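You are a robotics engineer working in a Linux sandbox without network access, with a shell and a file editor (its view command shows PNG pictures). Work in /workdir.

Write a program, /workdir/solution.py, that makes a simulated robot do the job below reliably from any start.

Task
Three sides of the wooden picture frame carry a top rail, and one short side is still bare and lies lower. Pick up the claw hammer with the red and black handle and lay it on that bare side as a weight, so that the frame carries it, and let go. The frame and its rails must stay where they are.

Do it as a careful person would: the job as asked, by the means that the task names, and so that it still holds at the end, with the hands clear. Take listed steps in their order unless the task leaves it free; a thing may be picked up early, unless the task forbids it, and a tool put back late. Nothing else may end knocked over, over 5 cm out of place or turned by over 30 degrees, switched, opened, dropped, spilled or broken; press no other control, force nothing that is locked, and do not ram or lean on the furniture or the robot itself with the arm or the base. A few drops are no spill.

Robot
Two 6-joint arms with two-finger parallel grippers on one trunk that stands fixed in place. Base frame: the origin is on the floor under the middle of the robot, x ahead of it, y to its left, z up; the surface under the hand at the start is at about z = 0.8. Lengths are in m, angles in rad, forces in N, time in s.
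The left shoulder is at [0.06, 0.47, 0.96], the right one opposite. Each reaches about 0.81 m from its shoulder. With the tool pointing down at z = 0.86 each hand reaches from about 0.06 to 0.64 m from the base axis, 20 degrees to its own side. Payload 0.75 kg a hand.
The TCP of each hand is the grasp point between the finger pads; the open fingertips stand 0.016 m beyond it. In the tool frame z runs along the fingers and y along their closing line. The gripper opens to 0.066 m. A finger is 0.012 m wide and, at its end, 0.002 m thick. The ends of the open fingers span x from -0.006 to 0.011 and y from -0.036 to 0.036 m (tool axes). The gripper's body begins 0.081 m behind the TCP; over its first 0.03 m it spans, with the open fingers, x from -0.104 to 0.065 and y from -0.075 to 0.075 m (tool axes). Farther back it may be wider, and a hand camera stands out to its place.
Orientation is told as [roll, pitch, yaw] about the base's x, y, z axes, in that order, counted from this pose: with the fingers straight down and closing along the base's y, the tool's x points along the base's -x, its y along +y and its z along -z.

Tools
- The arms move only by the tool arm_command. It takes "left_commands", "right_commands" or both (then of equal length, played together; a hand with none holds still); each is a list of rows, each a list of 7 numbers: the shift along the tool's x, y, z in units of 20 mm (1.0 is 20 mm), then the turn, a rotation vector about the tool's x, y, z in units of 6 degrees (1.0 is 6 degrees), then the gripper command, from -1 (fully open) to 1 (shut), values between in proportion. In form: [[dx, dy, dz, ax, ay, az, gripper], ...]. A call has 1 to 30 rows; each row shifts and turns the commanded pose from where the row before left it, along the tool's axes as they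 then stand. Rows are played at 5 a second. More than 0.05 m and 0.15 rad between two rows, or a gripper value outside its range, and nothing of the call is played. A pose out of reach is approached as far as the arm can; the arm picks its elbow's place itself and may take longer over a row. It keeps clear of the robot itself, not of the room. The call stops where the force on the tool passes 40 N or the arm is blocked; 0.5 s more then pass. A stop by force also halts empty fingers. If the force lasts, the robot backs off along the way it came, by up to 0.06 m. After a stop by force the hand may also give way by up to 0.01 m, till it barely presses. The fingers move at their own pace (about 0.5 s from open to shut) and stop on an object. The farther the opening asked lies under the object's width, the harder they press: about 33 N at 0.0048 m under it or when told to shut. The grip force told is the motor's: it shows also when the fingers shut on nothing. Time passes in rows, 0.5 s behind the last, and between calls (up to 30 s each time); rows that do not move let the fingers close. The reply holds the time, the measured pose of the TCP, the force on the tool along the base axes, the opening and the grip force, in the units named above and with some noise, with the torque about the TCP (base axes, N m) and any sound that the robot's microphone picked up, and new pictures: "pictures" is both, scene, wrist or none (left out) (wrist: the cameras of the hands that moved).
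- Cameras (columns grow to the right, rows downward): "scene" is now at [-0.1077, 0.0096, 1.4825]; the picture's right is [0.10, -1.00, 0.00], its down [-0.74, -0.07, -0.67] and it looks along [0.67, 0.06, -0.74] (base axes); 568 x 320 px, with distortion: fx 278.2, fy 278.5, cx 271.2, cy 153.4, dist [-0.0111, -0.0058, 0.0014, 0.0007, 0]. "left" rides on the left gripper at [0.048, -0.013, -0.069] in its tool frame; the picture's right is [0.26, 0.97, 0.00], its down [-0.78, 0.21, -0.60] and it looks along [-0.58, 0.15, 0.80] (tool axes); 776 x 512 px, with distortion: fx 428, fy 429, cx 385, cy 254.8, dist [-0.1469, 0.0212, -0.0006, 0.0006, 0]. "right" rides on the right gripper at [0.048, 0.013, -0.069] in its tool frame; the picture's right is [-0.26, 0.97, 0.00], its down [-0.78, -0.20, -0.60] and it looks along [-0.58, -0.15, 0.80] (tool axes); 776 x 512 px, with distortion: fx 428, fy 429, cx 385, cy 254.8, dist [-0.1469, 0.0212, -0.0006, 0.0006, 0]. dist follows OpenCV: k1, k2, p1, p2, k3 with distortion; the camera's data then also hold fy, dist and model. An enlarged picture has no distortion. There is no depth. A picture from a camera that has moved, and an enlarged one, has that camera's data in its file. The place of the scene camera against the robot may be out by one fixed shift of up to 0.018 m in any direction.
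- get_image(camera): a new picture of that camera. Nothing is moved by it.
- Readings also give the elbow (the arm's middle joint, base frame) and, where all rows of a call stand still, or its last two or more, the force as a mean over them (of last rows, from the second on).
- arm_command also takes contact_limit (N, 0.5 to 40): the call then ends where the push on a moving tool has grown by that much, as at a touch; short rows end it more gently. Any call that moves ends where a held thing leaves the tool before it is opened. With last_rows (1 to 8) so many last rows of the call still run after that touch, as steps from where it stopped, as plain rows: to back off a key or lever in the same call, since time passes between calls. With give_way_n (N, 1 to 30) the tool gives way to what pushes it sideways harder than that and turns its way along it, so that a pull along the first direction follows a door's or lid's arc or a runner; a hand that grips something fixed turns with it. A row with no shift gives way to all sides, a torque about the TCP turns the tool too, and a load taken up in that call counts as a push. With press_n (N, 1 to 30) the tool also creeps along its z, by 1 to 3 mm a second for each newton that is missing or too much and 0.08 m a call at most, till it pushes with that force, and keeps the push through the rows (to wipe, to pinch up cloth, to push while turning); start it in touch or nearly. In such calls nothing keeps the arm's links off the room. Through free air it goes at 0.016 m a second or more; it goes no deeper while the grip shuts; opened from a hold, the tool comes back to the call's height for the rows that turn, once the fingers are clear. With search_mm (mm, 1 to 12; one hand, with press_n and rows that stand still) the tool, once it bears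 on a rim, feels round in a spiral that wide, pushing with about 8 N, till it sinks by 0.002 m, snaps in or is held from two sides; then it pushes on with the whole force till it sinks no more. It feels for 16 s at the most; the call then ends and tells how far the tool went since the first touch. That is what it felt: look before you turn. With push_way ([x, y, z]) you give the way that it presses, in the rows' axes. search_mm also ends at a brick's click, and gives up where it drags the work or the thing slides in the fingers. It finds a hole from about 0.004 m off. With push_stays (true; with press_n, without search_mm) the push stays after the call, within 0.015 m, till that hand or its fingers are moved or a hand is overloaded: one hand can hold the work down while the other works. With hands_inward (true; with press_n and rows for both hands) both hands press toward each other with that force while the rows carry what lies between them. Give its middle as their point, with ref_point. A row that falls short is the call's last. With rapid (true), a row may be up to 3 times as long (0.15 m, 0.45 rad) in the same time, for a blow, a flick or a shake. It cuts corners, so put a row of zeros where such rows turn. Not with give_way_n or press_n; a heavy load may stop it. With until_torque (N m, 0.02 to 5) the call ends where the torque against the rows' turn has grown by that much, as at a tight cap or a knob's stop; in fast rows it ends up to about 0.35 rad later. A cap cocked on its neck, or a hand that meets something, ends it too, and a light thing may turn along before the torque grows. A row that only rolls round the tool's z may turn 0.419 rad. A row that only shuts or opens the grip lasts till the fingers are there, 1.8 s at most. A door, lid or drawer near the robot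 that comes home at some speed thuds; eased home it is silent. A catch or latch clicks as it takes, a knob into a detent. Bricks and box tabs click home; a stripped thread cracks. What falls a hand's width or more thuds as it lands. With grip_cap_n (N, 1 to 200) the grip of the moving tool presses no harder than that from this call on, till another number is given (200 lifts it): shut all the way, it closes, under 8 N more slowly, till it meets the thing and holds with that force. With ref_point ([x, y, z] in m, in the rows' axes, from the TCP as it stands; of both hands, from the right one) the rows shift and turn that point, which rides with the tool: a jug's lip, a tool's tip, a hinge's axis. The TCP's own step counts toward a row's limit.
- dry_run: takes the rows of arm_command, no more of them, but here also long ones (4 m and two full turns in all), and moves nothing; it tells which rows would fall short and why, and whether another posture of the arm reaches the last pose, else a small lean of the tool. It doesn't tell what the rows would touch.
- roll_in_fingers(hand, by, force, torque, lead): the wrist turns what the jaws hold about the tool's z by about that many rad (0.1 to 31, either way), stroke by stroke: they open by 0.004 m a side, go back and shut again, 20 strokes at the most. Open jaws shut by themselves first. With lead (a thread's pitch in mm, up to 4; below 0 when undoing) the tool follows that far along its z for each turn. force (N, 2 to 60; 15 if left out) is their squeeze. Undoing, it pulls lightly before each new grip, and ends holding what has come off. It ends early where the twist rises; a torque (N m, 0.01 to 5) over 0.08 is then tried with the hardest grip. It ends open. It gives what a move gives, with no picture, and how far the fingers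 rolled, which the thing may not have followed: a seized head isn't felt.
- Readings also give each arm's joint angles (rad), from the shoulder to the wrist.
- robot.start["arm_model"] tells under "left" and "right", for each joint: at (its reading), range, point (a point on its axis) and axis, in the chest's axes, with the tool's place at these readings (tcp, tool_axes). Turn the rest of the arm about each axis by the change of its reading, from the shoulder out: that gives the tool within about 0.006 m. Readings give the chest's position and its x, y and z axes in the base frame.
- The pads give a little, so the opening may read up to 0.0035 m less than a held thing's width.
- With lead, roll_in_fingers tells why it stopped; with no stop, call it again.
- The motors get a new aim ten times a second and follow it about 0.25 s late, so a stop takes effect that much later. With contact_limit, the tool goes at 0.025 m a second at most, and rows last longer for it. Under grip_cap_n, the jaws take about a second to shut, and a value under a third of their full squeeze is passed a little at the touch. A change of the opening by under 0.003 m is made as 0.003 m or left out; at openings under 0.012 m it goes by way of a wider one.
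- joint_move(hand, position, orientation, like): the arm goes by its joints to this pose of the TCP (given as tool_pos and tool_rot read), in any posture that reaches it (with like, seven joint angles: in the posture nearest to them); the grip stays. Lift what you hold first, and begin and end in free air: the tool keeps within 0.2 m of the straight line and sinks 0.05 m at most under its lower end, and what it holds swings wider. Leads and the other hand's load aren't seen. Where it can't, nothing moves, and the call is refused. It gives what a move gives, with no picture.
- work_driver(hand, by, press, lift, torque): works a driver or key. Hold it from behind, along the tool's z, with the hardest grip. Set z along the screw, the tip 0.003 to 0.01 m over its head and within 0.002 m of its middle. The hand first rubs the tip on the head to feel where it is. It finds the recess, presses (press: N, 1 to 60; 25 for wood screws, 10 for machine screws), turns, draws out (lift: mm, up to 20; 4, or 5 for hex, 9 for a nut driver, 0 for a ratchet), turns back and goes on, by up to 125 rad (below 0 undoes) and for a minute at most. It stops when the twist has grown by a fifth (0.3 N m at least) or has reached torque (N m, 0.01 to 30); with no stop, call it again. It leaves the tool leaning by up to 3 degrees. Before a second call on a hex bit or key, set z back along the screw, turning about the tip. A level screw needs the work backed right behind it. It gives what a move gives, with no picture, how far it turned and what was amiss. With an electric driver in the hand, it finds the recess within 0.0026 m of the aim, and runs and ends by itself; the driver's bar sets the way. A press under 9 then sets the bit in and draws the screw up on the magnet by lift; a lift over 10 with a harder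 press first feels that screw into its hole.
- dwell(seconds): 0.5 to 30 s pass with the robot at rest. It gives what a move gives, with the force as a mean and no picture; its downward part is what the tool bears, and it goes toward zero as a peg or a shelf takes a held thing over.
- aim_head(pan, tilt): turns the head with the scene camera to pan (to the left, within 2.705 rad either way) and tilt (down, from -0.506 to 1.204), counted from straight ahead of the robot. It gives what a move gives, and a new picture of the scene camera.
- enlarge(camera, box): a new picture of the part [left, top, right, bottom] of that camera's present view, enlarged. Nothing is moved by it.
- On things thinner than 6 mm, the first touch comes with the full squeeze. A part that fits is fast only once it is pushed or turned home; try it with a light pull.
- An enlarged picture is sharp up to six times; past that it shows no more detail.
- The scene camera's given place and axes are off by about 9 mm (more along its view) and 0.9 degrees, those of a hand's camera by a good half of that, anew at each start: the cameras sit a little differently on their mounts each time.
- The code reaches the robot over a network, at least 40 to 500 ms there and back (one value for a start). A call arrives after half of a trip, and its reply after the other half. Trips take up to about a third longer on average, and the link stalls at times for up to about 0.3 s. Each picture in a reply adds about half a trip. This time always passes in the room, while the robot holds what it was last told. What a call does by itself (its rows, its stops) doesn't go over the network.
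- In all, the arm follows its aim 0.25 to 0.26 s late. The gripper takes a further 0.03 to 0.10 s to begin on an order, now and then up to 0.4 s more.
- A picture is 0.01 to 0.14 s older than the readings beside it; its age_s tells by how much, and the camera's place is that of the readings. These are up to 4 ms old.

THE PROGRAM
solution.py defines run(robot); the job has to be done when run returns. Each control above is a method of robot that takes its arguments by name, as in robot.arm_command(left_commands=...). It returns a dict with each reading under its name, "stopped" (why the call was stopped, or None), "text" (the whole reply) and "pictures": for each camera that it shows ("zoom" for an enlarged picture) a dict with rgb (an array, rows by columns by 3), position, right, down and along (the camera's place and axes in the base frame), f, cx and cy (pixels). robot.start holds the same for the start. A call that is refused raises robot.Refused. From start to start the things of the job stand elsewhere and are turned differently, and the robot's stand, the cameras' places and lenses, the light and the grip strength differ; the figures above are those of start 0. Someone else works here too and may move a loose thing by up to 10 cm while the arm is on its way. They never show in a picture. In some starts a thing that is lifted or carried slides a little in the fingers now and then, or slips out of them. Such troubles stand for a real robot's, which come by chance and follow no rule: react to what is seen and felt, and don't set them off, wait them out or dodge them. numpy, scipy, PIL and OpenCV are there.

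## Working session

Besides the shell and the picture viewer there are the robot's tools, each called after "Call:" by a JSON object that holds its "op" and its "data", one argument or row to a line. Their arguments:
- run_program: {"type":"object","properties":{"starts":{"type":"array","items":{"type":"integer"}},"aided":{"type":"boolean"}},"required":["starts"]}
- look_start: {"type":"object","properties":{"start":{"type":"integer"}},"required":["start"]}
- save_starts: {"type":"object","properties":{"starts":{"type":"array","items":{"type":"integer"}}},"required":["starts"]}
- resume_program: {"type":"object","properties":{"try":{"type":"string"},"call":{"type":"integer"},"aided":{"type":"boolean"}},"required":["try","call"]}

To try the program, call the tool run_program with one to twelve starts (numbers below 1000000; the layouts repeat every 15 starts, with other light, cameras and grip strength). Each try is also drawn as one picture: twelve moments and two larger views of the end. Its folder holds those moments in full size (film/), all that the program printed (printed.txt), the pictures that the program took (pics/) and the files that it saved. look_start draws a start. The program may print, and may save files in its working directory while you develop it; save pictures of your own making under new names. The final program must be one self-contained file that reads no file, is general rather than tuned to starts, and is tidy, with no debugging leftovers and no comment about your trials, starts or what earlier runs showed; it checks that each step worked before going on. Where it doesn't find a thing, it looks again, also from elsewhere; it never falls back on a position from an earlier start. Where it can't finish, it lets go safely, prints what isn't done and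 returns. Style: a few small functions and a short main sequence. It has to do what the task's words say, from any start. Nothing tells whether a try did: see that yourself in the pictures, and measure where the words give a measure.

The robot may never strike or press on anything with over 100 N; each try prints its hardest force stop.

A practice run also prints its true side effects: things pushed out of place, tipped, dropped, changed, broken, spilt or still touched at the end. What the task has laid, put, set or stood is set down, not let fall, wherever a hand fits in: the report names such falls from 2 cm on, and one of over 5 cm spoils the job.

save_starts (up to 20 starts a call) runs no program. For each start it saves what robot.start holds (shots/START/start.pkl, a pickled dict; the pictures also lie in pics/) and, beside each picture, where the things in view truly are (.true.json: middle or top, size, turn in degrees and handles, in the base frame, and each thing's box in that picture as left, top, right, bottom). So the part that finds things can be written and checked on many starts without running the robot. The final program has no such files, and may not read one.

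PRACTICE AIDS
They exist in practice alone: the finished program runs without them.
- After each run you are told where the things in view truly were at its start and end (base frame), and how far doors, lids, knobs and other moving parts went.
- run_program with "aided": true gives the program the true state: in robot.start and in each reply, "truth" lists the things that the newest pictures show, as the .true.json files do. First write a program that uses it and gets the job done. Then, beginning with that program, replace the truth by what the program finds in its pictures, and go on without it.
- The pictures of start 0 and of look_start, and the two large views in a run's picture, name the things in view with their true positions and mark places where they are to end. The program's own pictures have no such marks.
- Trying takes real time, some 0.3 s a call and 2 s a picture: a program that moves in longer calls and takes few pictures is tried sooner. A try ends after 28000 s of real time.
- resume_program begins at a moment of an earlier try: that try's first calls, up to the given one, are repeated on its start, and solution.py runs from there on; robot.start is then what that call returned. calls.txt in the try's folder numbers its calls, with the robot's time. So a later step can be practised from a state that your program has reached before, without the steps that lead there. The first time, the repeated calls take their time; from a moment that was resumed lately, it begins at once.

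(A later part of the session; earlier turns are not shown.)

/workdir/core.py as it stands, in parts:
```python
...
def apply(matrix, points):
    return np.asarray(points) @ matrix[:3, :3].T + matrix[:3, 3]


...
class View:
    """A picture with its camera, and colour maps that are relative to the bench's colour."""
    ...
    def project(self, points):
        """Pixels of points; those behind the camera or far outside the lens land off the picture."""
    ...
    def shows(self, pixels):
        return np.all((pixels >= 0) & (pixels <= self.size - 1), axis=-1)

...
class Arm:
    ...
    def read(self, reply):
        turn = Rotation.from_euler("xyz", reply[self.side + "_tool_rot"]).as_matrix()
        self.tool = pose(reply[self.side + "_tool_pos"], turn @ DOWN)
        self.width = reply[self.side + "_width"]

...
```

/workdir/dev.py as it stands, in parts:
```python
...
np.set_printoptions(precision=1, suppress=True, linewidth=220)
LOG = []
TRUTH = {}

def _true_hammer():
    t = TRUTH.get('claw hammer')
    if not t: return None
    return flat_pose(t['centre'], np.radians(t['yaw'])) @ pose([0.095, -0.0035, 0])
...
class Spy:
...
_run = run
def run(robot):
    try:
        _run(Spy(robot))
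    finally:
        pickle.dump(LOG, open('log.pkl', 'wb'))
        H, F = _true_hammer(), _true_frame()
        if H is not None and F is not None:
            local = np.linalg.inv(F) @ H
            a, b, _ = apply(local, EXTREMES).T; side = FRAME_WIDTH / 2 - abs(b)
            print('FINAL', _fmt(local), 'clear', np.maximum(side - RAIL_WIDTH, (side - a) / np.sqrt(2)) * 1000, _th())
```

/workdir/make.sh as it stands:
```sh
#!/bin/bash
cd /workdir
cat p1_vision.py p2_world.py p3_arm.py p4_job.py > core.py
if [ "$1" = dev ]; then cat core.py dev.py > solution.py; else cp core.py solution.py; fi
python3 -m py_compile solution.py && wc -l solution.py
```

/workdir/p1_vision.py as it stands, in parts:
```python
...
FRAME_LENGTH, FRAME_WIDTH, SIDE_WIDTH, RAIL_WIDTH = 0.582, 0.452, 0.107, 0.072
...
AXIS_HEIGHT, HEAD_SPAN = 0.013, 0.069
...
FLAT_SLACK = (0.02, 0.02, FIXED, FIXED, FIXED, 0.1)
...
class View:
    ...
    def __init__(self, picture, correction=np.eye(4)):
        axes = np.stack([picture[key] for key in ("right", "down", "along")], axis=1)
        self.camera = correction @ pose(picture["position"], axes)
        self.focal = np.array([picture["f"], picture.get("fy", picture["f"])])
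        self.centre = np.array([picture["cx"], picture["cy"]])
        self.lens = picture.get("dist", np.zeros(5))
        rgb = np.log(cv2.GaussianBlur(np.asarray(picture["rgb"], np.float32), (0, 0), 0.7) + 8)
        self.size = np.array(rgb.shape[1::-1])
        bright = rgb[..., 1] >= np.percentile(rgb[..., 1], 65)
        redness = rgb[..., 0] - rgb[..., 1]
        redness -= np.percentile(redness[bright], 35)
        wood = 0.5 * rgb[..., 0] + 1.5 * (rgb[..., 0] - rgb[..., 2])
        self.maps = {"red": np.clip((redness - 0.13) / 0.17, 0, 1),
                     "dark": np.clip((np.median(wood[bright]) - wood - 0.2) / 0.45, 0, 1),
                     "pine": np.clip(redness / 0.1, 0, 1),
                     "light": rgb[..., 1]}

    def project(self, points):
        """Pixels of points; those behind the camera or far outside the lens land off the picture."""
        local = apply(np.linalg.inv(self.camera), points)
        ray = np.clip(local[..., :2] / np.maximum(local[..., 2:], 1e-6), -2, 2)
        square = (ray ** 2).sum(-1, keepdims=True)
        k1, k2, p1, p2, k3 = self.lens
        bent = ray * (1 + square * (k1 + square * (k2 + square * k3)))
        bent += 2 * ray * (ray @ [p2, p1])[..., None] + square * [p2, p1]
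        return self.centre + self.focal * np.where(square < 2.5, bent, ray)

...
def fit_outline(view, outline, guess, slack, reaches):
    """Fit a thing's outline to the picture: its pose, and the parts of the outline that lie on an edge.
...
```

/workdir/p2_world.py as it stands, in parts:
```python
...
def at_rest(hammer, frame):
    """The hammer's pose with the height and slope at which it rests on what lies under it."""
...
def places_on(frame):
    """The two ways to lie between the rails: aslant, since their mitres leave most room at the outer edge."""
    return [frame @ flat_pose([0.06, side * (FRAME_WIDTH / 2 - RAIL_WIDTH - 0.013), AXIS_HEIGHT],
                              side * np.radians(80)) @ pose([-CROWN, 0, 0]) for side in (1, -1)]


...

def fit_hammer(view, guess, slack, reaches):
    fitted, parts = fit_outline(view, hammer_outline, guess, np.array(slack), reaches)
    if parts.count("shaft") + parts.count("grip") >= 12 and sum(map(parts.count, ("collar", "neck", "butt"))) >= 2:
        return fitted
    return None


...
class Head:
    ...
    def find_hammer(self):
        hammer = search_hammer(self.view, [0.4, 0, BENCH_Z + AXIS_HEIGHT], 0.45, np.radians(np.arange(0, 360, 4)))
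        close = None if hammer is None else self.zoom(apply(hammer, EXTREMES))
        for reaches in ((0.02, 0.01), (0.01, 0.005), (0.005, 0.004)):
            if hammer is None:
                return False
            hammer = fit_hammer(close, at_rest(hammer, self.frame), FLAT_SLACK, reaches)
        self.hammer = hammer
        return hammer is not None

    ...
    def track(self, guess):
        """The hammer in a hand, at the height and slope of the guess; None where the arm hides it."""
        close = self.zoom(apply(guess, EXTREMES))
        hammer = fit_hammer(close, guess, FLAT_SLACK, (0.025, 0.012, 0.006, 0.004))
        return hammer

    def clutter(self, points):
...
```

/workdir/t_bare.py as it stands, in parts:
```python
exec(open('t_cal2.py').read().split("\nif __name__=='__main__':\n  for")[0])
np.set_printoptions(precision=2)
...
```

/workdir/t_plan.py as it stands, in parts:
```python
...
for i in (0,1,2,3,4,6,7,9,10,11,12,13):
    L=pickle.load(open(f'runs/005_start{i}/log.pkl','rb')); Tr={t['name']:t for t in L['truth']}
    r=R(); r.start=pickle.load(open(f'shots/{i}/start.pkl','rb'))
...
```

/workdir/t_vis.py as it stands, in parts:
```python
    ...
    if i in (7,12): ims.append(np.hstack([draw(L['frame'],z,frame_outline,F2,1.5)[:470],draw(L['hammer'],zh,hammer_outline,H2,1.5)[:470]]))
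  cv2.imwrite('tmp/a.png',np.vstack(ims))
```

```bash
cd /workdir && cat > show.py <<'E'
import sys,pickle,glob
exec(open('core.py').read())
def load(run): return pickle.load(open(glob.glob(f'runs/{run}*')[0]+'/log.pkl','rb')) if '_start' not in run else pickle.load(open(f'runs/{run}/log.pkl','rb'))
def render(e,w=620,mapname=None,gain=1.4,fits=None):
    p=e['pic']; k=w/p['rgb'].shape[1]; v=View(p)
    src=np.clip(p['rgb'][:,:,::-1]*gain,0,255).astype(np.uint8) if not mapname else cv2.cvtColor((np.clip(v.maps[mapname],0,1)*255).astype(np.uint8),cv2.COLOR_GRAY2BGR)
    im=cv2.resize(src,None,fx=k,fy=k,interpolation=cv2.INTER_AREA if k<1 else cv2.INTER_CUBIC)
    for name,cam,guess,T in (fits or e.get('fits',[]))[-1:]:
        v.camera=cam
        for part,n,a,b,o in globals()[name](apply(np.linalg.inv(T),cam[:3,3])):
            u=(v.project(apply(T,[a,a+0.6*(b-a)]))+0.5)*k-0.5
            if v.shows(u/k).all(): cv2.line(im,tuple((u[0]*16).astype(int)),tuple((u[1]*16).astype(int)),(0,255,0),1,cv2.LINE_AA,4)
    cv2.putText(im,str(e['n']),(5,18),0,0.6,(0,255,255),2)
    out=np.zeros((int(w*0.66),w,3),np.uint8); h=min(len(im),len(out)); out[:h,:im.shape[1]]=im[:h,:w]; return out
def sheet(ims,cols=3,name='tmp/a.png'):
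    while len(ims)%cols: ims.append(ims[0]*0)
    cv2.imwrite(name,np.vstack([np.hstack(ims[i:i+cols]) for i in range(0,len(ims),cols)]))
if __name__=='__main__':
    L=load(sys.argv[1]); ims=[]
    for a in sys.argv[2:]:
        n,_,m=a.partition(':')
        ims+=[render(e,520,m or None) for e in L if e['n']==int(n)]
    sheet(ims)
E
python3 show.py 006_start1 88 91 98 88:red 91:red 98:red; grep -v "^      err" runs/006_start2/printed.txt | cut -c1-200 | head -130
```

```text
   #1 t4 l 19r  p [ 276.5  552.3 1116.9] F [ -8.3  -4.7 -11.3] w65.9 g0 TRUE (309 -404 813 y-88.0 p0.0) tilt 1 z[0.798, 0.828]  
   #2 t7 r 7r  p [ 283.  -550.6 1120.2] F [12.  -2.   6.3] w65.9 g0 TRUE (309 -404 813 y-88.0 p0.0) tilt 1 z[0.798, 0.828]  
best_match (556 144 813 y-3.0 p-0.0) 0.64
fit_outline frame (265 159 813 y-3.0 p0.0) -> (266 154 815 y-2.4 p0.5) {'front': 9, 'near': 8, 'far': 9, 'left': 9, 'right': 9}
best_match (285 -425 813 y-88.0 p0.0) 1.29
fit_outline hamme (285 -425 813 y-88.0 p0.0) -> (284 -418 813 y-87.6 p0.0) {'shaft': 20, 'grip': 11, 'collar': 3, 'neck': 3, 'butt': 3}
fit_outline hamme (284 -418 813 y-87.6 p0.0) -> (284 -418 813 y-87.7 p0.0) {'shaft': 20, 'grip': 9, 'collar': 3, 'neck': 2, 'butt': 3}
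fit_outline hamme (284 -418 813 y-87.7 p0.0) -> (284 -418 813 y-87.8 p0.0) {'shaft': 20, 'grip': 6, 'collar': 3, 'neck': 2, 'butt': 2}
survey frame (260 159 813 y-2.4 p-0.0) true (281 167 813 y-2.0 p0.0) hammer (284 -418 813 y-87.8 p0.0) TRUE (309 -404 813 y-88.0 p0.0) tilt 1 z[0.798, 0.828]
   #6 t14 l 15r  p [ 262.2  162.6 1051.2] F [-7.4 14.  -4.8] w65.9 g0 TRUE (309 -404 813 y-88.0 p0.0) tilt 1 z[0.798, 0.828]  
best_match (580 160 813 y-2.4 p-0.0) 0.48
fit_outline frame (289 172 813 y-2.4 p0.0) -> (292 177 812 y-3.5 p1.2) {'front': 9, 'near': 9, 'far': 9, 'left': 9, 'right': 7}
anchor frame (285 169 813 y-2.4 p-0.0) true (281 167 813 y-2.0 p0.0)
   #8 t18 l 15r  p [ 277.7  543.6 1116.7] F [ -8.6  -5.2 -10. ] w65.9 g0 TRUE (309 -404 813 y-88.0 p0.0) tilt 1 z[0.798, 0.828]  
plan right facing -1 lean 0.49 to (330 93 826 y-82.4 p-0.0) strain 0.450 0.547
   #9 t22 r 15r  p [ 309.1 -494.   951.6] F [-1.2 -0.2  6.3] w65.9 g0 TRUE (309 -404 813 y-88.0 p0.0) tilt 1 z[0.798, 0.828]  
best_match (298 -383 813 y-89.8 p-0.0) 0.97
fit_outline hamme (298 -383 813 y-89.8 p0.0) -> (306 -380 813 y-86.3 p-2.2) {'shaft': 20, 'grip': 12, 'collar': 2, 'butt': 3}
   #11 t26 r 13r  p [ 307.9 -386.3  872.9] F [ 0.8 -1.1  7.1] w65.9 g0 TRUE (309 -404 813 y-88.0 p0.0) tilt 1 z[0.798, 0.828]  
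fit_outline hamme (306 -380 813 y-86.3 p-2.2) -> (315 -390 815 y-88.3 p-2.4) {'shaft': 16, 'grip': 12, 'collar': 3, 'butt': 3}
   #13 t28 r 4r  p [ 313.7 -393.9  861.3] F [-0.3 -1.2  6.7] w65.9 g0 TRUE (309 -404 813 y-88.0 p0.0) tilt 1 z[0.798, 0.828]  
   #14 t30 r 3r  p [ 315.3 -395.   850.1] F [ 1.8 -0.7  7.8] w65.9 g0 TRUE (309 -404 813 y-88.0 p0.0) tilt 1 z[0.798, 0.828]  
   #15 t31 r 3r  p [ 315.3 -395.   840.2] F [3.4 0.2 7.3] w65.9 g0 TRUE (309 -404 813 y-88.0 p0.0) tilt 1 z[0.798, 0.828]  
   #16 t33 r 13r CL p [ 315.8 -395.4  823.1] F [-2.2 -0.5  1. ] w65.7 g0 TRUE (309 -404 813 y-88.0 p0.0) tilt 1 z[0.798, 0.828] STOP stopped in row 9 (right hand): the force on the tool changed by as 
   #17 t35 r 4r  p [ 316.  -395.4  823.2] F [-3.6  1.5  0.5] w23.6 g33 TRUE (308 -404 813 y-88.0 p0.0) tilt 1 z[0.798, 0.828]  
fit_outline hamme (316 -390 815 y-88.3 p-2.4) -> (314 -401 813 y-88.7 p-2.1) {'shaft': 19, 'grip': 12, 'neck': 3, 'butt': 3}
   #19 t38 r 6r  p [ 311.6 -395.6  867.3] F [-1.1  0.  -0.7] w0.0 g26 TRUE (303 -405 813 y-88.0 p0.0) tilt 1 z[0.798, 0.828] STOP stopped in row 5 (right hand): the held thing left the tool; the comma
   #20 t40 r 4r  p [ 311.5 -395.8  867.2] F [-0.7  0.4 -1.2] w35.9 g0 TRUE (303 -405 813 y-88.0 p0.0) tilt 1 z[0.798, 0.828]  
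   #21 t42 r 4r  p [ 311.4 -395.5  867.2] F [-3.6  0.8 -0.7] w65.9 g0 TRUE (303 -405 813 y-88.0 p0.0) tilt 1 z[0.798, 0.828]  
   #22 t44 r 9r  p [ 308.7 -395.3  943.5] F [ 1.4  0.3 -9.9] w65.9 g0 TRUE (303 -405 813 y-88.0 p0.0) tilt 1 z[0.798, 0.828]  
Looking again: the hammer slipped out of the fingers.
   #23 t49 r 19r  p [ 275.2 -547.4 1125. ] F [ -8.3   3.5 -10.6] w65.9 g0 TRUE (303 -405 813 y-88.0 p0.0) tilt 1 z[0.798, 0.828]  
best_match (572 152 813 y-2.4 p-0.0) 0.63
fit_outline frame (281 164 813 y-2.4 p0.0) -> (285 169 813 y-2.4 p0.0) {'front': 9, 'near': 8, 'far': 9, 'left': 9, 'right': 9}
best_match (300 -415 813 y-88.0 p0.0) 1.32
fit_outline hamme (300 -415 813 y-88.0 p0.0) -> (301 -409 813 y-87.6 p0.0) {'shaft': 20, 'grip': 12, 'collar': 3, 'neck': 3, 'butt': 3}
fit_outline hamme (301 -409 813 y-87.6 p0.0) -> (301 -409 813 y-87.8 p0.0) {'shaft': 20, 'grip': 9, 'collar': 3, 'neck': 2, 'butt': 3}
fit_outline hamme (301 -409 813 y-87.8 p0.0) -> (301 -409 813 y-87.8 p0.0) {'shaft': 20, 'grip': 7, 'collar': 3, 'neck': 1, 'butt': 1}
survey frame (285 169 813 y-2.4 p0.0) true (281 167 813 y-2.0 p0.0) hammer (301 -409 813 y-87.8 p0.0) TRUE (303 -405 813 y-88.0 p0.0) tilt 1 z[0.798, 0.828]
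plan right facing -1 lean 0.49 to (330 93 826 y-82.4 p0.0) strain 0.450 0.547
   #27 t56 r 15r  p [ 306.8 -499.4  951.6] F [-0.7 -0.7  6.7] w65.9 g0 TRUE (303 -405 813 y-88.0 p0.0) tilt 1 z[0.798, 0.828]  
best_match (291 -374 813 y-89.8 p-0.0) 0.98
fit_outline hamme (291 -374 813 y-89.8 p0.0) -> (301 -387 810 y-86.2 p-3.7) {'shaft': 20, 'grip': 12, 'neck': 1, 'butt': 3}
   #29 t60 r 13r  p [ 302.8 -392.3  869.3] F [ 1.9 -2.5  7.9] w65.9 g0 TRUE (303 -405 813 y-88.0 p0.0) tilt 1 z[0.798, 0.828]  
fit_outline hamme (301 -387 810 y-86.2 p-3.7) -> (309 -392 815 y-88.5 p-2.4) {'shaft': 17, 'grip': 12, 'collar': 3, 'butt': 3}
   #31 t62 r 4r  p [ 307.2 -395.5  860.7] F [-0.4  1.   7. ] w65.9 g0 TRUE (303 -405 813 y-88.0 p0.0) tilt 1 z[0.798, 0.828]  
   #32 t63 r 3r  p [ 308.8 -396.8  850.6] F [0.  0.  6.7] w65.9 g0 TRUE (303 -405 813 y-88.0 p0.0) tilt 1 z[0.798, 0.828]  
   #33 t65 r 3r  p [ 309.9 -397.   840.5] F [ 1.9 -2.   6.1] w65.9 g0 TRUE (303 -405 813 y-88.0 p0.0) tilt 1 z[0.798, 0.828]  
   #34 t67 r 13r CL p [ 310.  -397.2  823.4] F [-3.7  0.1  0.8] w65.9 g0 TRUE (303 -405 813 y-88.0 p0.0) tilt 1 z[0.798, 0.828] STOP stopped in row 9 (right hand): the force on the tool changed by as 
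   #35 t69 r 4r  p [ 309.9 -397.4  823.5] F [-3.   1.6  0.2] w23.6 g33 TRUE (302 -405 813 y-88.0 p0.0) tilt 1 z[0.798, 0.828]  
fit_outline hamme (310 -392 815 y-88.5 p-2.4) -> (308 -401 813 y-88.9 p-2.1) {'shaft': 19, 'grip': 12, 'neck': 3, 'butt': 3}
   #37 t71 r 6r  p [ 303.4 -397.8  870. ] F [  1.    0.2 -18.6] w23.6 g33 TRUE (297 -407 858 y-88.0 p0.0) tilt 2 z[0.84, 0.876]  
   #38 t73 r 3r  p [ 309.8 -397.5  878.3] F [  2.9   0.5 -15.9] w23.6 g34 TRUE (303 -407 866 y-89.0 p0.0) tilt 1 z[0.85, 0.881]  
fit_outline hamme (308 -402 868 y-89.0 p-2.1) -> (307 -403 869 y-89.1 p-2.0) {'shaft': 19, 'grip': 12, 'neck': 3, 'butt': 3}
watch hammer (307 -403 869 y-89.1 p0.1) sight [  9.4   2.6   5.1 -28.7] TRUE (303 -407 866 y-89.0 p0.0) tilt 1 z[0.85, 0.882]
   #40 t75 r 5r  p [ 312.4 -353.3  880.2] F [-5.8 -1.9 -9.1] w23.6 g33 TRUE (307 -363 864 y-88.0 p0.0) tilt 5 z[0.845, 0.884]  
   #41 t77 r 5r  p [ 315.3 -306.1  880.4] F [-11.6  -4.4  -3.3] w23.6 g33 TRUE (310 -315 865 y-88.0 p0.0) tilt 6 z[0.844, 0.886]  
fit_outline hamme (313 -312 871 y-87.7 p-1.7) -> (313 -312 867 y-88.1 p-2.7) {'shaft': 18, 'grip': 12, 'neck': 2, 'butt': 3}
watch hammer (313 -312 867 y-88.1 p-0.6) sight [ 11.4   2.7   8.6 -27.8] TRUE (310 -315 865 y-88.0 p0.0) tilt 6 z[0.844, 0.886]
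   #43 t79 r 5r  p [ 317.4 -262.3  882.5] F [-11.1  -5.6  -4.1] w23.6 g33 TRUE (312 -271 866 y-87.0 p0.0) tilt 5 z[0.846, 0.886]  
   #44 t81 r 5r  p [ 317.6 -216.3  878.5] F [-11.3  -7.6  -4. ] w23.6 g33 TRUE (314 -225 862 y-86.0 p0.0) tilt 5 z[0.84, 0.883]  
fit_outline hamme (315 -222 865 y-86.8 p-1.7) -> (315 -222 865 y-86.8 p-1.7) {'shaft': 18, 'grip': 11, 'neck': 2, 'butt': 3}
watch hammer (315 -222 865 y-86.7 p0.4) sight [ 11.4   2.9   8.7 -27.8] TRUE (315 -225 862 y-86.0 p0.0) tilt 5 z[0.84, 0.883]
   #46 t83 r 5r  p [ 320.9 -172.2  881.2] F [-8.7 -7.6 -3.3] w23.6 g33 TRUE (317 -181 865 y-86.0 p0.0) tilt 5 z[0.844, 0.885]  
   #47 t85 r 5r  p [ 322.  -125.4  881. ] F [-10.8  -9.8  -3.7] w23.6 g33 TRUE (318 -133 865 y-86.0 p0.0) tilt 6 z[0.844, 0.886]  
fit_outline hamme (320 -131 868 y-85.7 p-1.9) -> (320 -130 867 y-85.3 p-2.8) {'shaft': 18, 'grip': 9, 'collar': 3, 'neck': 2}
watch hammer (320 -130 867 y-85.3 p-0.7) sight [ 10.5   2.7  10.  -26.9] TRUE (320 -133 865 y-85.0 p0.0) tilt 6 z[0.844, 0.886]
   #49 t87 r 5r  p [324.9 -82.8 881.1] F [-12.1 -12.5  -4.6] w23.6 g33 TRUE (323 -91 861 y-85.0 p0.0) tilt 6 z[0.838, 0.884]  
   #50 t89 r 5r  p [327.3 -37.9 881.8] F [-11.2 -13.9  -5.9] w23.6 g33 TRUE (326 -46 861 y-85.0 p0.0) tilt 6 z[0.839, 0.884]  
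fit_outline hamme (325 -43 868 y-84.4 p-1.9) -> (325 -43 865 y-84.8 p-1.7) {'shaft': 17, 'grip': 12, 'collar': 3, 'neck': 2}
watch hammer (325 -43 865 y-84.8 p0.4) sight [ 12.7   2.6  12.4 -27.1] TRUE (326 -45 861 y-85.0 p0.0) tilt 6 z[0.838, 0.883]
   #52 t91 r 5r  p [327.6   7.4 884.3] F [-12.1 -16.7  -5.2] w23.6 g32 TRUE (325 0 864 y-85.0 p0.0) tilt 6 z[0.841, 0.887]  
   #53 t93 r 5r  p [331.5  54.3 884.8] F [-12.8 -19.7  -6.4] w23.6 g33 TRUE (330 47 864 y-84.0 p0.0) tilt 7 z[0.841, 0.888]  
fit_outline hamme (330 49 868 y-82.7 p-1.8) -> (330 49 868 y-82.7 p-2.0) {'shaft': 16, 'grip': 8, 'collar': 3, 'neck': 2}
watch hammer (330 49 868 y-82.7 p0.1) sight [ 12.2   2.8  12.2 -26.9] TRUE (330 47 864 y-84.0 p0.0) tilt 7 z[0.841, 0.888]
   #55 t95 r 5r  p [331.5  98.4 882.5] F [-15.5 -26.4  -6.1] w23.6 g33 TRUE (331 92 862 y-84.0 p0.0) tilt 7 z[0.838, 0.886]  
fit_outline hamme (329 93 866 y-82.7 p-1.8) -> (330 93 866 y-82.7 p-1.7) {'shaft': 17, 'grip': 9, 'collar': 3, 'neck': 2}
watch hammer (330 93 866 y-82.7 p0.4) sight [ 12.3   2.6  12.  -27. ] TRUE (331 92 862 y-84.0 p0.0) tilt 7 z[0.838, 0.886]
fit_outline hamme (330 93 866 y-82.7 p0.4) -> (328 90 866 y-84.2 p0.4) {'shaft': 11, 'grip': 12, 'butt': 3}
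locate True hammer (328 90 866 y-84.2 p0.4) TRUE (331 92 862 y-84.0 p0.0) tilt 7 z[0.838, 0.886]
   #58 t97 r 2r  p [331. 102. 884.] F [-16.2 -25.2  -7.3] w23.6 g33 TRUE (331 95 863 y-82.0 p0.0) tilt 7 z[0.84, 0.886]  
fit_outline hamme (329 97 868 y-80.5 p-2.0) -> (329 97 867 y-80.4 p-2.1) {'shaft': 17, 'grip': 6, 'collar': 3, 'neck': 2}
watch hammer (327 94 867 y-82.0 p-0.0) sight [ 12.2   2.7  12.4 -26.9] TRUE (331 95 863 y-82.0 p0.0) tilt 7 z[0.84, 0.886]
fit_outline hamme (327 94 867 y-82.0 p-0.0) -> (328 94 867 y-82.0 p-0.0) {'shaft': 11, 'grip': 12, 'butt': 3}
locate True hammer (328 94 867 y-82.0 p-0.0) TRUE (331 95 863 y-82.0 p0.0) tilt 7 z[0.84, 0.886]
   #61 t99 r 2r  p [334.3 103.4 878. ] F [ 1.2  3.1 -0.2] w23.6 g33 TRUE (335 97 858 y-82.0 p0.0) tilt 7 z[0.836, 0.881]  
   #62 t101 r 2r  p [333.4 100.7 873. ] F [ 2.6  2.7 -0.2] w23.6 g33 TRUE (332 94 852 y-83.0 p0.0) tilt 7 z[0.83, 0.875]  
fit_outline hamme (332 96 856 y-81.0 p-2.1) -> (331 96 856 y-81.0 p-2.2) {'shaft': 18, 'grip': 7, 'collar': 3, 'neck': 2}
watch hammer (330 93 856 y-82.5 p-0.2) sight [ 12.3   2.8  12.9 -26.8] TRUE (332 94 852 y-83.0 p0.0) tilt 7 z[0.829, 0.875]
fit_outline hamme (330 93 856 y-82.5 p-0.2) -> (329 93 856 y-82.3 p-0.2) {'shaft': 9, 'grip': 10, 'butt': 2}
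locate True hammer (329 93 856 y-82.3 p-0.2) TRUE (332 94 852 y-83.0 p0.0) tilt 7 z[0.829, 0.875]
   #65 t103 r 2r  p [333.5  99.9 861.6] F [-3.  -6.9 -1.9] w23.6 g33 TRUE (332 93 840 y-83.0 p0.0) tilt 6 z[0.816, 0.864]  
   #66 t105 r 17r CL p [334.8 102.2 852. ] F [ 0.8  1.  -0.9] w23.6 g33 TRUE (333 95 830 y-83.0 p0.0) tilt 6 z[0.805, 0.855] STOP stopped in row 7 (right hand): the force on the tool changed by as muc
fit_outline hamme (330 94 826 y-82.6 p0.0) -> (335 97 826 y-81.7 p-0.0) {'shaft': 6, 'grip': 6, 'butt': 3}
locate True hammer (335 97 826 y-81.7 p-0.0) TRUE (333 95 830 y-83.0 p0.0) tilt 6 z[0.805, 0.855]
   #68 t107 r 4r  p [334.1 101.8 852.5] F [ -9.9 -15.1  -1. ] w36.7 g0 TRUE (335 95 826 y-83.0 p0.0) tilt 1 z[0.811, 0.841]  
   #69 t109 r 4r  p [334.2 102.3 852.8] F [ -8.5 -11.9  -0.1] w65.5 g0 TRUE (335 95 826 y-83.0 p0.0) tilt 1 z[0.811, 0.841]  
   #70 t112 r 10r  p [332.8 100.8 926. ] F [-0.2 -0.3 -8.2] w65.5 g0 TRUE (335 95 826 y-83.0 p0.0) tilt 1 z[0.811, 0.841]  
   #71 t117 r 24r  p [ 270.8 -557.5 1117.4] F [ -8.    5.9 -10.6] w65.5 g0 TRUE (335 95 826 y-83.0 p0.0) tilt 1 z[0.811, 0.841]  
best_match (572 152 813 y-2.4 p-0.0) 0.60
fit_outline frame (281 164 813 y-2.4 p0.0) -> (285 169 813 y-2.4 p0.0) {'front': 9, 'near': 8, 'far': 9, 'left': 9, 'right': 9}
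best_match (335 100 813 y-84.0 p0.0) 1.06
fit_outline hamme (335 100 826 y-84.0 p0.0) -> (333 98 826 y-82.8 p0.0) {'shaft': 20, 'grip': 12, 'collar': 2, 'neck': 3, 'butt': 3}
fit_outline hamme (333 98 826 y-82.8 p0.0) -> (333 98 826 y-82.9 p0.0) {'shaft': 20, 'grip': 11, 'collar': 1, 'neck': 3}
fit_outline hamme (333 98 826 y-82.9 p0.0) -> (333 98 826 y-82.9 p0.0) {'shaft': 18, 'grip': 10, 'collar': 1, 'neck': 3}
survey frame (285 169 813 y-2.4 p0.0) true (281 167 813 y-2.0 p0.0) hammer (333 98 826 y-82.9 p0.0) TRUE (335 95 826 y-83.0 p0.0) tilt 1 z[0.811, 0.841]
Done: the hammer lies on the frame's bare side.
FINAL (57 -70 13 y-81.0 p0.0) clear [31.5  4.  57.1 21.3 16.7 32.8 55.7] TRUE (335 95 826 y-83.0 p0.0) tilt 1 z[0.811, 0.841]
```

View /workdir/tmp/a.png

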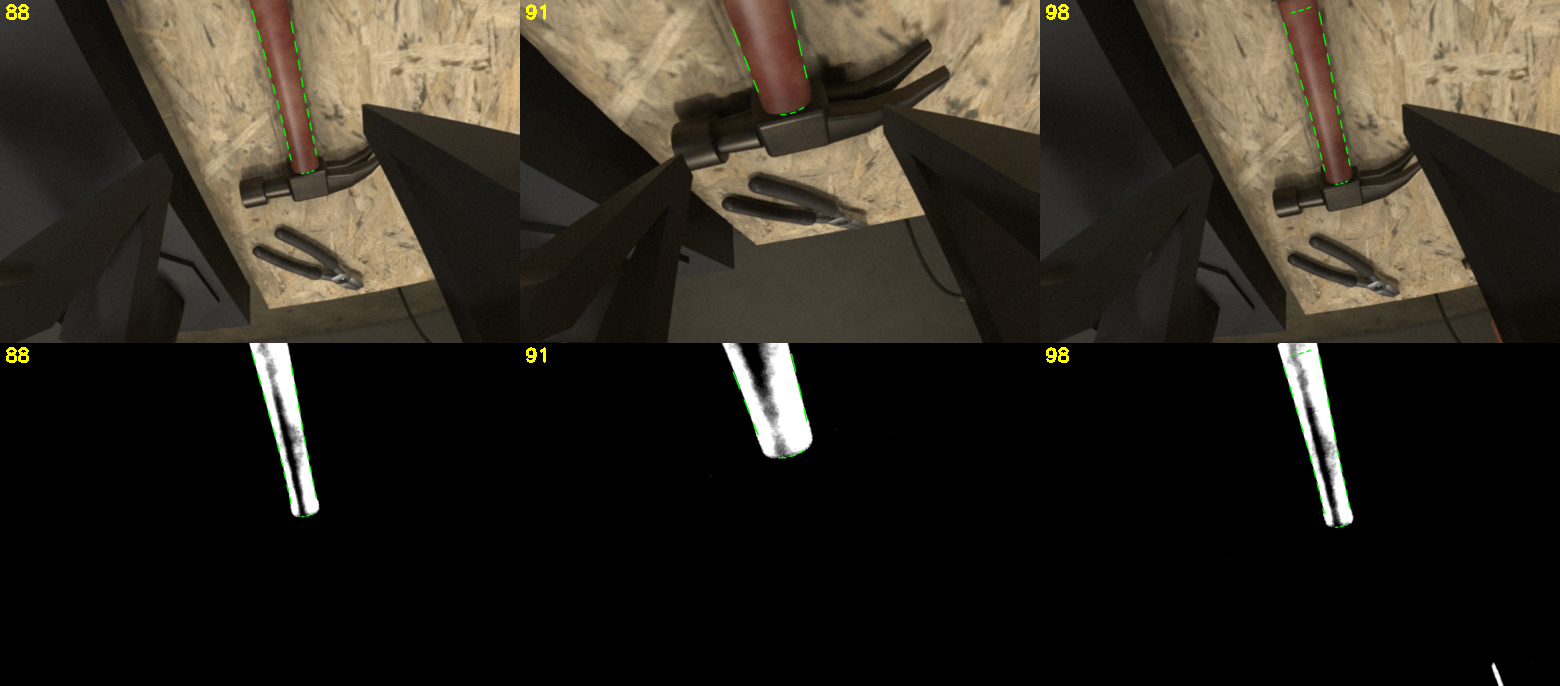

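```bash
cd /workdir && cat > t_feat.py <<'E'
exec(open('show.py').read().split("if __name__")[0])
A=load('006_start1'); B=load('006_start2')
g=lambda L,n:[e for e in L if e['n']==n][0]['pic']['rgb']
pics=[g(A,91),g(B,56),g(B,74),pickle.load(open(f'runs/005_start7/log.pkl','rb'))['scene']['rgb'],pickle.load(open('runs/003_start5/log.pkl','rb'))['pre']['pictures']['right']['rgb']]
rows=[]
for p in pics:
    rgb=np.log(cv2.GaussianBlur(p.astype(np.float32),(0,0),0.7)+8)
    bright=rgb[...,1]>=np.percentile(rgb[...,1],65)
    r=rgb[...,0]-rgb[...,1]; r-=np.percentile(r[bright],35)
    m=rgb[...,0]-2*rgb[...,1]+rgb[...,2]; m-=np.percentile(m[bright],35)
    m2=rgb[...,0]-1.6*rgb[...,1]+0.6*rgb[...,2]; m2-=np.percentile(m2[bright],35)
    f=lambda f: cv2.cvtColor(cv2.resize(np.clip(f*255,0,255).astype(np.uint8),(420,260),interpolation=cv2.INTER_AREA),cv2.COLOR_GRAY2BGR)
    rows.append(np.hstack([cv2.resize(np.clip(p[:,:,::-1]*1.3,0,255).astype(np.uint8),(420,260)),f(r/0.5+0.2),f(m/0.5+0.2),f(m2/0.5+0.2)]))
cv2.imwrite('tmp/a.png',np.vstack(rows))
E
python3 t_feat.py
```

```text
(no output)
```

View /workdir/tmp/a.png

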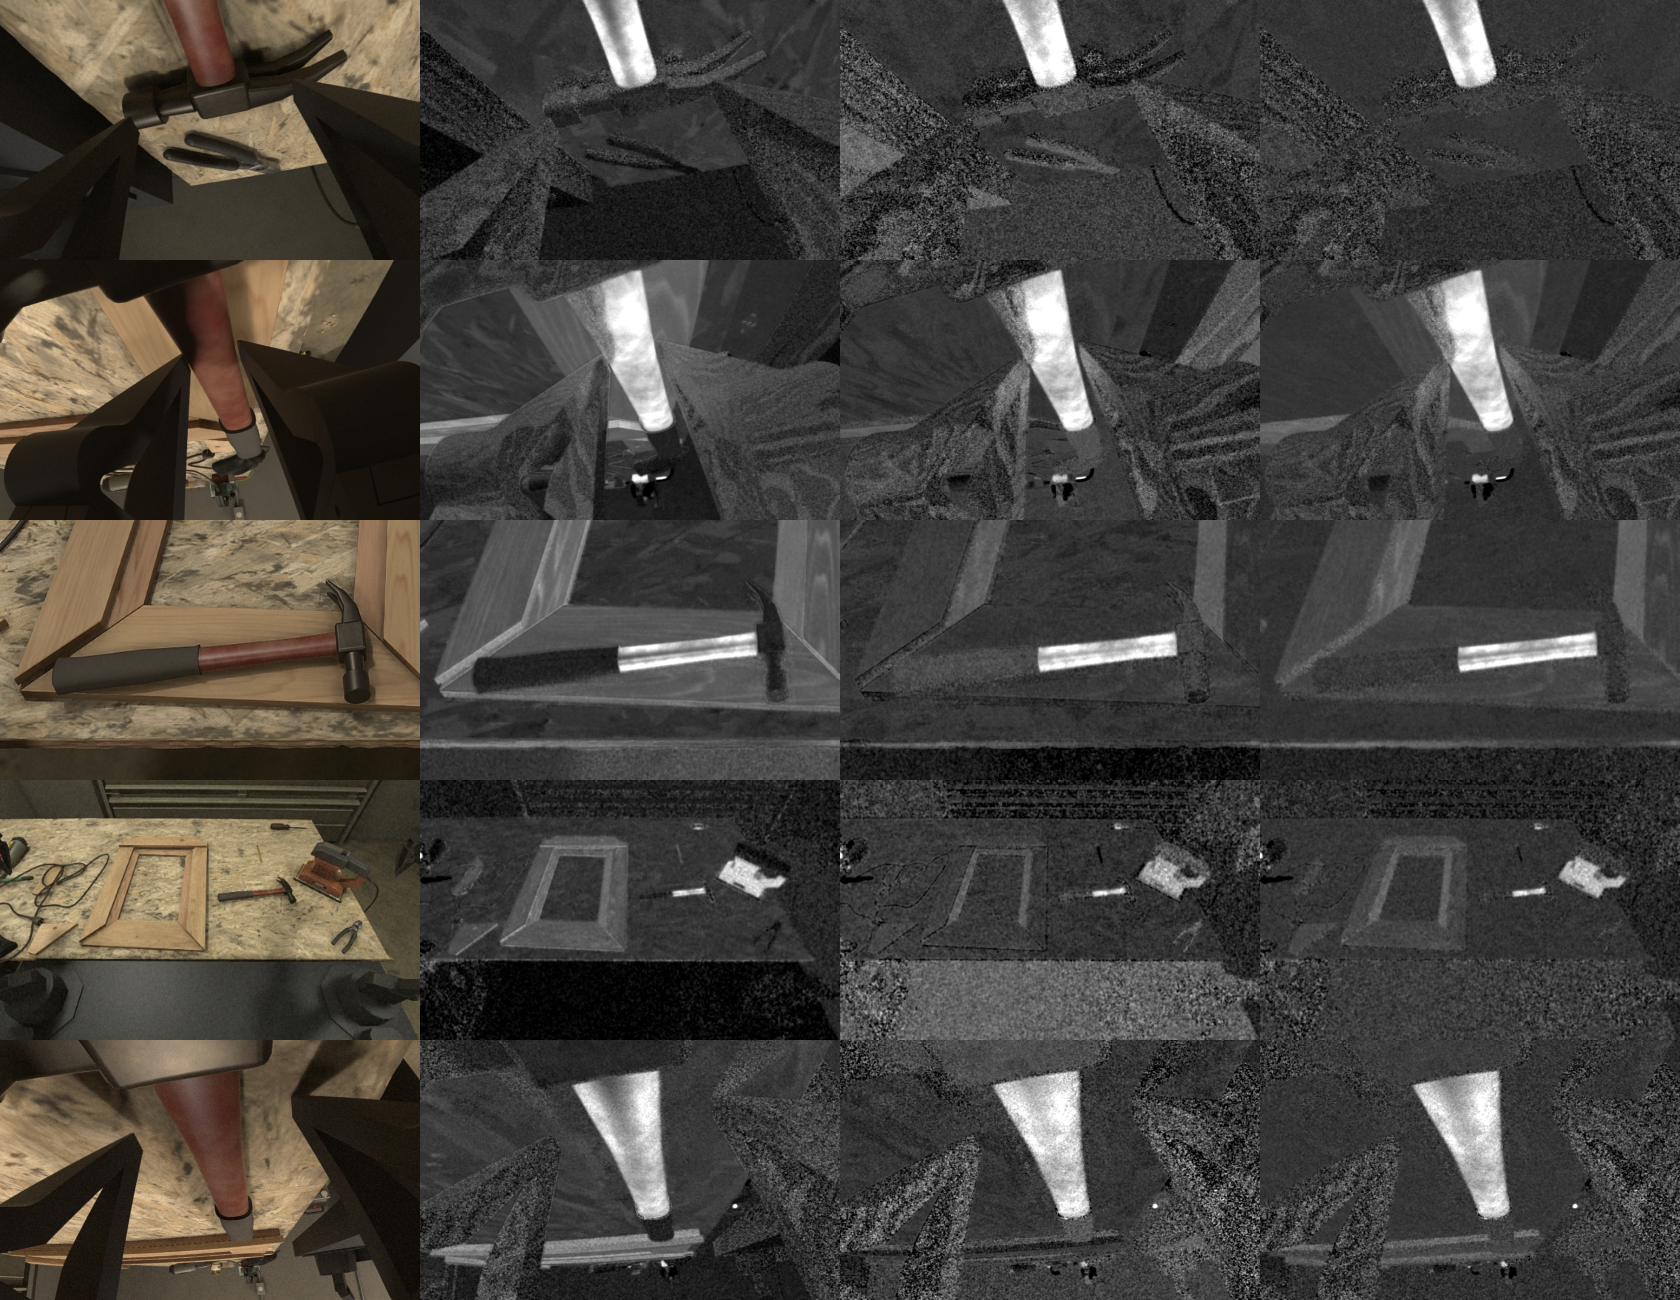

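```bash
cd /workdir && python3 - <<'E'
s=open('p1_vision.py').read()
a=s.index("        redness = rgb[..., 0] - rgb[..., 1]"); b=s.index("    def project(self")
s=s[:a]+'''        red, pine, wood = np.moveaxis(rgb @ np.transpose([[1, -1.6, 0.6], [1, -1, 0], [2, 0, -1.5]]), -1, 0)
        maps = {"red": (red - np.percentile(red[bright], 35) - 0.09) / 0.2,
                "pine": (pine - np.percentile(pine[bright], 35)) / 0.1,
                "dark": (np.median(wood[bright]) - wood - 0.2) / 0.45}
        self.maps = {name: np.clip(values, 0, 1).astype(np.float32) for name, values in maps.items()}
        self.maps["light"] = rgb[..., 1]

'''+s[b:]
open('p1_vision.py','w').write(s)
s=open('p2_world.py').read()
s=s.replace('''[0.06, side * (FRAME_WIDTH / 2 - RAIL_WIDTH - 0.013), AXIS_HEIGHT],
                              side * np.radians(80))''','''[0.064, side * (FRAME_WIDTH / 2 - RAIL_WIDTH - 0.015), AXIS_HEIGHT],
                              side * np.radians(78))''')
s=s.replace('''def fit_hammer(view, guess, slack, reaches):
    fitted, parts = fit_outline(view, hammer_outline, guess, np.array(slack), reaches)
    if parts.count("shaft") + parts.count("grip") >= 12 and sum(map(parts.count, ("collar", "neck", "butt"))) >= 2:
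        return fitted
    return None
''','''def fit_hammer(view, guess, slack, reaches, least=6):
    """The hammer's pose, if an end and at least so many pieces of the handle's sides lie on edges; else None."""
    fitted, parts = fit_outline(view, hammer_outline, guess, np.array(slack), reaches)
    sides = parts.count("shaft") + parts.count("grip")
    return fitted if least <= sides < len(parts) else None
''')
s=s.replace("at_rest(hammer, self.frame), FLAT_SLACK, reaches)","at_rest(hammer, self.frame), FLAT_SLACK, reaches, 14)")
s=s.replace('''        hammer = fit_hammer(close, guess, FLAT_SLACK, (0.025, 0.012, 0.006, 0.004))
        return hammer
''','''        return fit_hammer(close, guess, FLAT_SLACK, (0.025, 0.012, 0.006, 0.004), 12)
''')
open('p2_world.py','w').write(s)
s=open('dev.py').read()
s=s.replace("        _run(Spy(robot))\n    finally:\n","        _run(Spy(robot))\n    finally:\n        builtins.print('\\n'.join(l for l in LINES if l.startswith(('Looking','Done','Not done','plan'))))\n")
s=s.replace("LOG = []\n","""LOG = []
import builtins
LINES = []
def print(*a):
    LINES.append(' '.join(str(x) for x in a))
""")
s+="            builtins.print(LINES[-1])\n        open('trace.txt', 'w').write('\\n'.join(LINES) + '\\n')\n"
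open('dev.py','w').write(s)
E
./make.sh dev
```

```text
761 solution.py
```

Call:
{"op": "run_program", "data": {
  "starts": [1,0,3],
  "aided": true
}}

```text
start 1: the program ran to its end; ended at 175 s after 113 calls; force stops 0; side effects: none; picture: runs/007_start1/film.png
truly, at the start (base frame, m): claw hammer middle [0.3, -0.217, 0.813], turned -89.0 degrees; frame front side top [0.271, 0.266, 0.813], turned -92.0 degrees; long mitred rail middle [0.513, 0.065, 0.819], turned -2.0 degrees; picture frame middle [0.526, 0.255, 0.806], turned -90.0 degrees; sheet sander switch middle [0.531, -0.513, 0.969], slid to 0.0 (shut 0.0, open 0.01); long mitred rail middle [0.538, 0.443, 0.819], turned 177.0 degrees
truly, at the end (base frame, m): claw hammer middle [0.256, 0.24, 0.826], turned 75.0 degrees; frame front side top [0.271, 0.266, 0.813], turned -92.0 degrees; sheet sander switch middle [0.531, -0.513, 0.969], slid to 0.0 (shut 0.0, open 0.01); pliers middle [0.284, -0.52, 0.808], turned -52.0 degrees; knotty offcut middle [0.27, 0.605, 0.806], turned -89.0 degrees; belt sander plug middle [0.343, 0.707, 0.812], turned 162.0 degrees; rear paper clamp middle [0.469, -0.553, 0.819], turned to -0.0 degrees (shut 0.0, open 70.0); sheet sander middle [0.525, -0.52, 0.883], turned 52.0 degrees; long mitred rail middle [0.538, 0.443, 0.819], turned 177.0 degrees; belt sander cord middle [0.461, 0.781, 0.809]
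truly, parts that move: sheet sander switch slides from 0 (shut) to 10 (open) mm: 0 at the start, 0 to 0 on the way, 0 at the end; rear paper clamp turns from 0 (shut) to 70 (open) degrees: -0 at the start, -0 to -0 on the way, -0 at the end; front paper clamp turns from 0 (shut) to 70 (open) degrees: -0 at the start, -0 to -0 on the way, -0 at the end
plan right facing 1 lean 0.49 to (275 -62 813 y87.8 p0.0) strain 0.450 0.450
plan left facing -1 lean 0.49 to (280 330 826 y75.8 p-0.0) strain 0.484 0.450
Done: the hammer lies on the frame's bare side.
FINAL (51 65 13 y77.0 p0.0) clear [19.  47.8 82.1 36.  22.5 29.2 38. ] TRUE (284 331 826 y75.0 p0.0) tilt 1 z[0.811, 0.841]

start 0: the program ran to its end; ended at 429 s after 227 calls; force stops 6, the hardest at 40 N; side effects: none; picture: runs/007_start0/film.png
truly, at the start (base frame, m): claw hammer middle [0.38, -0.235, 0.813], turned -144.0 degrees; frame front side top [0.321, 0.216, 0.813], turned -92.0 degrees; long mitred rail middle [0.563, 0.015, 0.819], turned -2.0 degrees; picture frame middle [0.576, 0.205, 0.806], turned -90.0 degrees; long mitred rail middle [0.588, 0.393, 0.819], turned 177.0 degrees
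truly, at the end (base frame, m): claw hammer middle [0.309, 0.199, 0.826], turned 75.0 degrees; frame front side top [0.323, 0.227, 0.813], turned -94.0 degrees; pliers middle [0.334, -0.57, 0.808], turned -52.0 degrees; knotty offcut middle [0.32, 0.555, 0.806], turned -89.0 degrees; sheet sander switch middle [0.581, -0.563, 0.969], slid to 0.0 (shut 0.0, open 0.01); belt sander plug middle [0.393, 0.657, 0.812], turned 162.0 degrees; rear paper clamp middle [0.519, -0.603, 0.819], turned to -0.0 degrees (shut 0.0, open 70.0); sheet sander middle [0.575, -0.57, 0.883], turned 52.0 degrees; black dust bag middle [0.316, 0.842, 0.819]; belt sander cord middle [0.51, 0.731, 0.809]
truly, parts that move: sheet sander switch slides from 0 (shut) to 10 (open) mm: 0 at the start, 0 to 0 on the way, 0 at the end; rear paper clamp turns from 0 (shut) to 70 (open) degrees: -0 at the start, -0 to -0 on the way, -0 at the end; front paper clamp turns from 0 (shut) to 70 (open) degrees: -0 at the start, -0 to -0 on the way, -0 at the end
plan right facing -1 lean 0.10 to (328 -108 813 y88.0 p0.0) strain 0.450 0.472
plan left facing -1 lean 0.49 to (331 284 826 y76.1 p0.0) strain 0.552 0.450
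Looking again: the left arm was stopped in row 5 (left hand): the force on the tool passed its limit at 40 N (the readings are from after the stop); the commanded pose is now the measured one.
plan left facing -1 lean 0.49 to (331 284 826 y76.1 p-0.0) strain 0.542 0.450
Looking again: the left arm was stopped in row 5 (left hand): the force on the tool passed its limit at 40 N (the readings are from after the stop); the commanded pose is now the measured one.
plan left facing -1 lean 0.49 to (331 284 826 y76.0 p0.0) strain 0.529 0.450
Looking again: the left arm was stopped in row 3 (left hand): the force on the tool passed its limit at 40 N (the readings are from after the stop); the commanded pose is now the measured one.
plan left facing -1 lean 0.49 to (331 286 826 y75.8 p0.0) strain 0.523 0.450
Looking again: the left arm was stopped in row 3 (left hand): the force on the tool passed its limit at 40 N (the readings are from after the stop); the commanded pose is now the measured one.
plan left facing -1 lean 0.49 to (332 287 826 y75.7 p-0.0) strain 0.519 0.450
Looking again: the left arm was stopped in row 4 (left hand): the force on the tool passed its limit at 40 N (the readings are from after the stop); the commanded pose is now the measured one.
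plan left facing -1 lean 0.49 to (332 289 826 y75.5 p0.0) strain 0.514 0.450
Looking again: the left arm was stopped in row 3 (left hand): the force on the tool passed its limit at 40 N (the readings are from after the stop); the commanded pose is now the measured one.
plan left facing -1 lean 0.49 to (332 290 826 y75.4 p0.0) strain 0.508 0.450
Done: the hammer lies on the frame's bare side.
FINAL (50 64 13 y79.0 p0.0) clear [11.4 39.6 86.8 40.1 23.6 29.3 36.7] TRUE (337 290 826 y75.0 p0.0) tilt 1 z[0.811, 0.841]

start 3: the program ran to its end; ended at 415 s after 239 calls; force stops 5, the hardest at 40 N; side effects: none; picture: runs/007_start3/film.png
truly, at the start (base frame, m): claw hammer middle [0.461, -0.092, 0.813], turned -5.0 degrees; frame front side top [0.271, 0.266, 0.813], turned -92.0 degrees; picture frame middle [0.526, 0.255, 0.806], turned -90.0 degrees; long mitred rail middle [0.513, 0.065, 0.819], turned -2.0 degrees; long mitred rail middle [0.538, 0.443, 0.819], turned 177.0 degrees
truly, at the end (base frame, m): claw hammer middle [0.235, -0.087, 0.827], turned 85.0 degrees; frame front side top [0.271, 0.266, 0.813], turned -92.0 degrees; long mitred rail middle [0.513, 0.066, 0.819], turned -2.0 degrees; sheet sander switch middle [0.531, -0.513, 0.969], slid to 0.0 (shut 0.0, open 0.01); pliers middle [0.285, -0.52, 0.808], turned -52.0 degrees; rear paper clamp middle [0.47, -0.553, 0.819], turned to -0.0 degrees (shut 0.0, open 70.0); sheet sander middle [0.525, -0.52, 0.883], turned 52.0 degrees; picture frame middle [0.526, 0.255, 0.806], turned -90.0 degrees
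truly, parts that move: rear paper clamp turns from 0 (shut) to 70 (open) degrees: -0 at the start, -0 to -0 on the way, -0 at the end; front paper clamp turns from 0 (shut) to 70 (open) degrees: -0 at the start, -0 to -0 on the way, -0 at the end; sheet sander switch slides from 0 (shut) to 10 (open) mm: 0 at the start, 0 to 0 on the way, 0 at the end
plan right facing 1 lean 0.49 to (280 -62 813 y88.1 p-0.0) strain 0.540 0.450
Looking again: the right arm was stopped in row 6 (right hand): the force on the tool passed its limit at 40 N (the readings are from after the stop); the commanded pose is now the measured one.
plan right facing 1 lean 0.49 to (280 -62 813 y88.0 p0.0) strain 0.536 0.450
Looking again: the right arm was stopped in row 6 (right hand): the force on the tool passed its limit at 40 N (the readings are from after the stop); the commanded pose is now the measured one.
plan right facing 1 lean 0.49 to (280 -62 813 y88.0 p0.0) strain 0.528 0.450
Looking again: the hammer slipped out of the fingers.
plan right facing 1 lean 0.49 to (280 -62 813 y88.0 p0.0) strain 0.518 0.450
Looking again: the right arm was stopped in row 5 (right hand): the force on the tool passed its limit at 40 N (the readings are from after the stop); the commanded pose is now the measured one.
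plan right facing 1 lean 0.49 to (280 -62 813 y88.1 p0.0) strain 0.508 0.450
Looking again: the right arm was stopped in row 5 (right hand): the force on the tool passed its limit at 40 N (the readings are from after the stop); the commanded pose is now the measured one.
plan right facing 1 lean 0.49 to (280 -62 813 y88.0 p0.0) strain 0.498 0.450
Looking again: the right arm was stopped in row 4 (right hand): the force on the tool passed its limit at 40 N (the readings are from after the stop); the commanded pose is now the measured one.
plan right facing 1 lean 0.49 to (280 -62 813 y88.0 p0.0) strain 0.488 0.450
Looking again: the hammer isn't where it was seen.
plan right facing 1 lean 0.49 to (280 -62 813 y88.0 p0.0) strain 0.488 0.450
plan left facing -1 lean 0.49 to (283 330 826 y76.0 p-0.0) strain 0.486 0.450
Looking again: the hammer slipped out of the fingers.
plan left facing -1 lean 0.49 to (283 330 826 y76.0 p0.0) strain 0.450 0.450
Looking again: the fingers didn't come down astride the shaft.
plan left facing -1 lean 0.49 to (283 330 826 y76.1 p0.0) strain 0.450 0.450
Looking again: the fingers didn't come down astride the shaft.
plan left facing -1 lean 0.49 to (283 330 826 y76.0 p0.0) strain 0.450 0.450
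Looking again: the fingers didn't come down astride the shaft.
Not done: the hammer doesn't lie on the frame's bare side.
FINAL (25 -259 14 y87.0 p0.0) clear [-226.4 -201.1   35.6   26.7    4.4  -17.9  -41.1] TRUE (247 7 827 y85.0 p0.0) tilt 5 z[0.798, 0.855]
```

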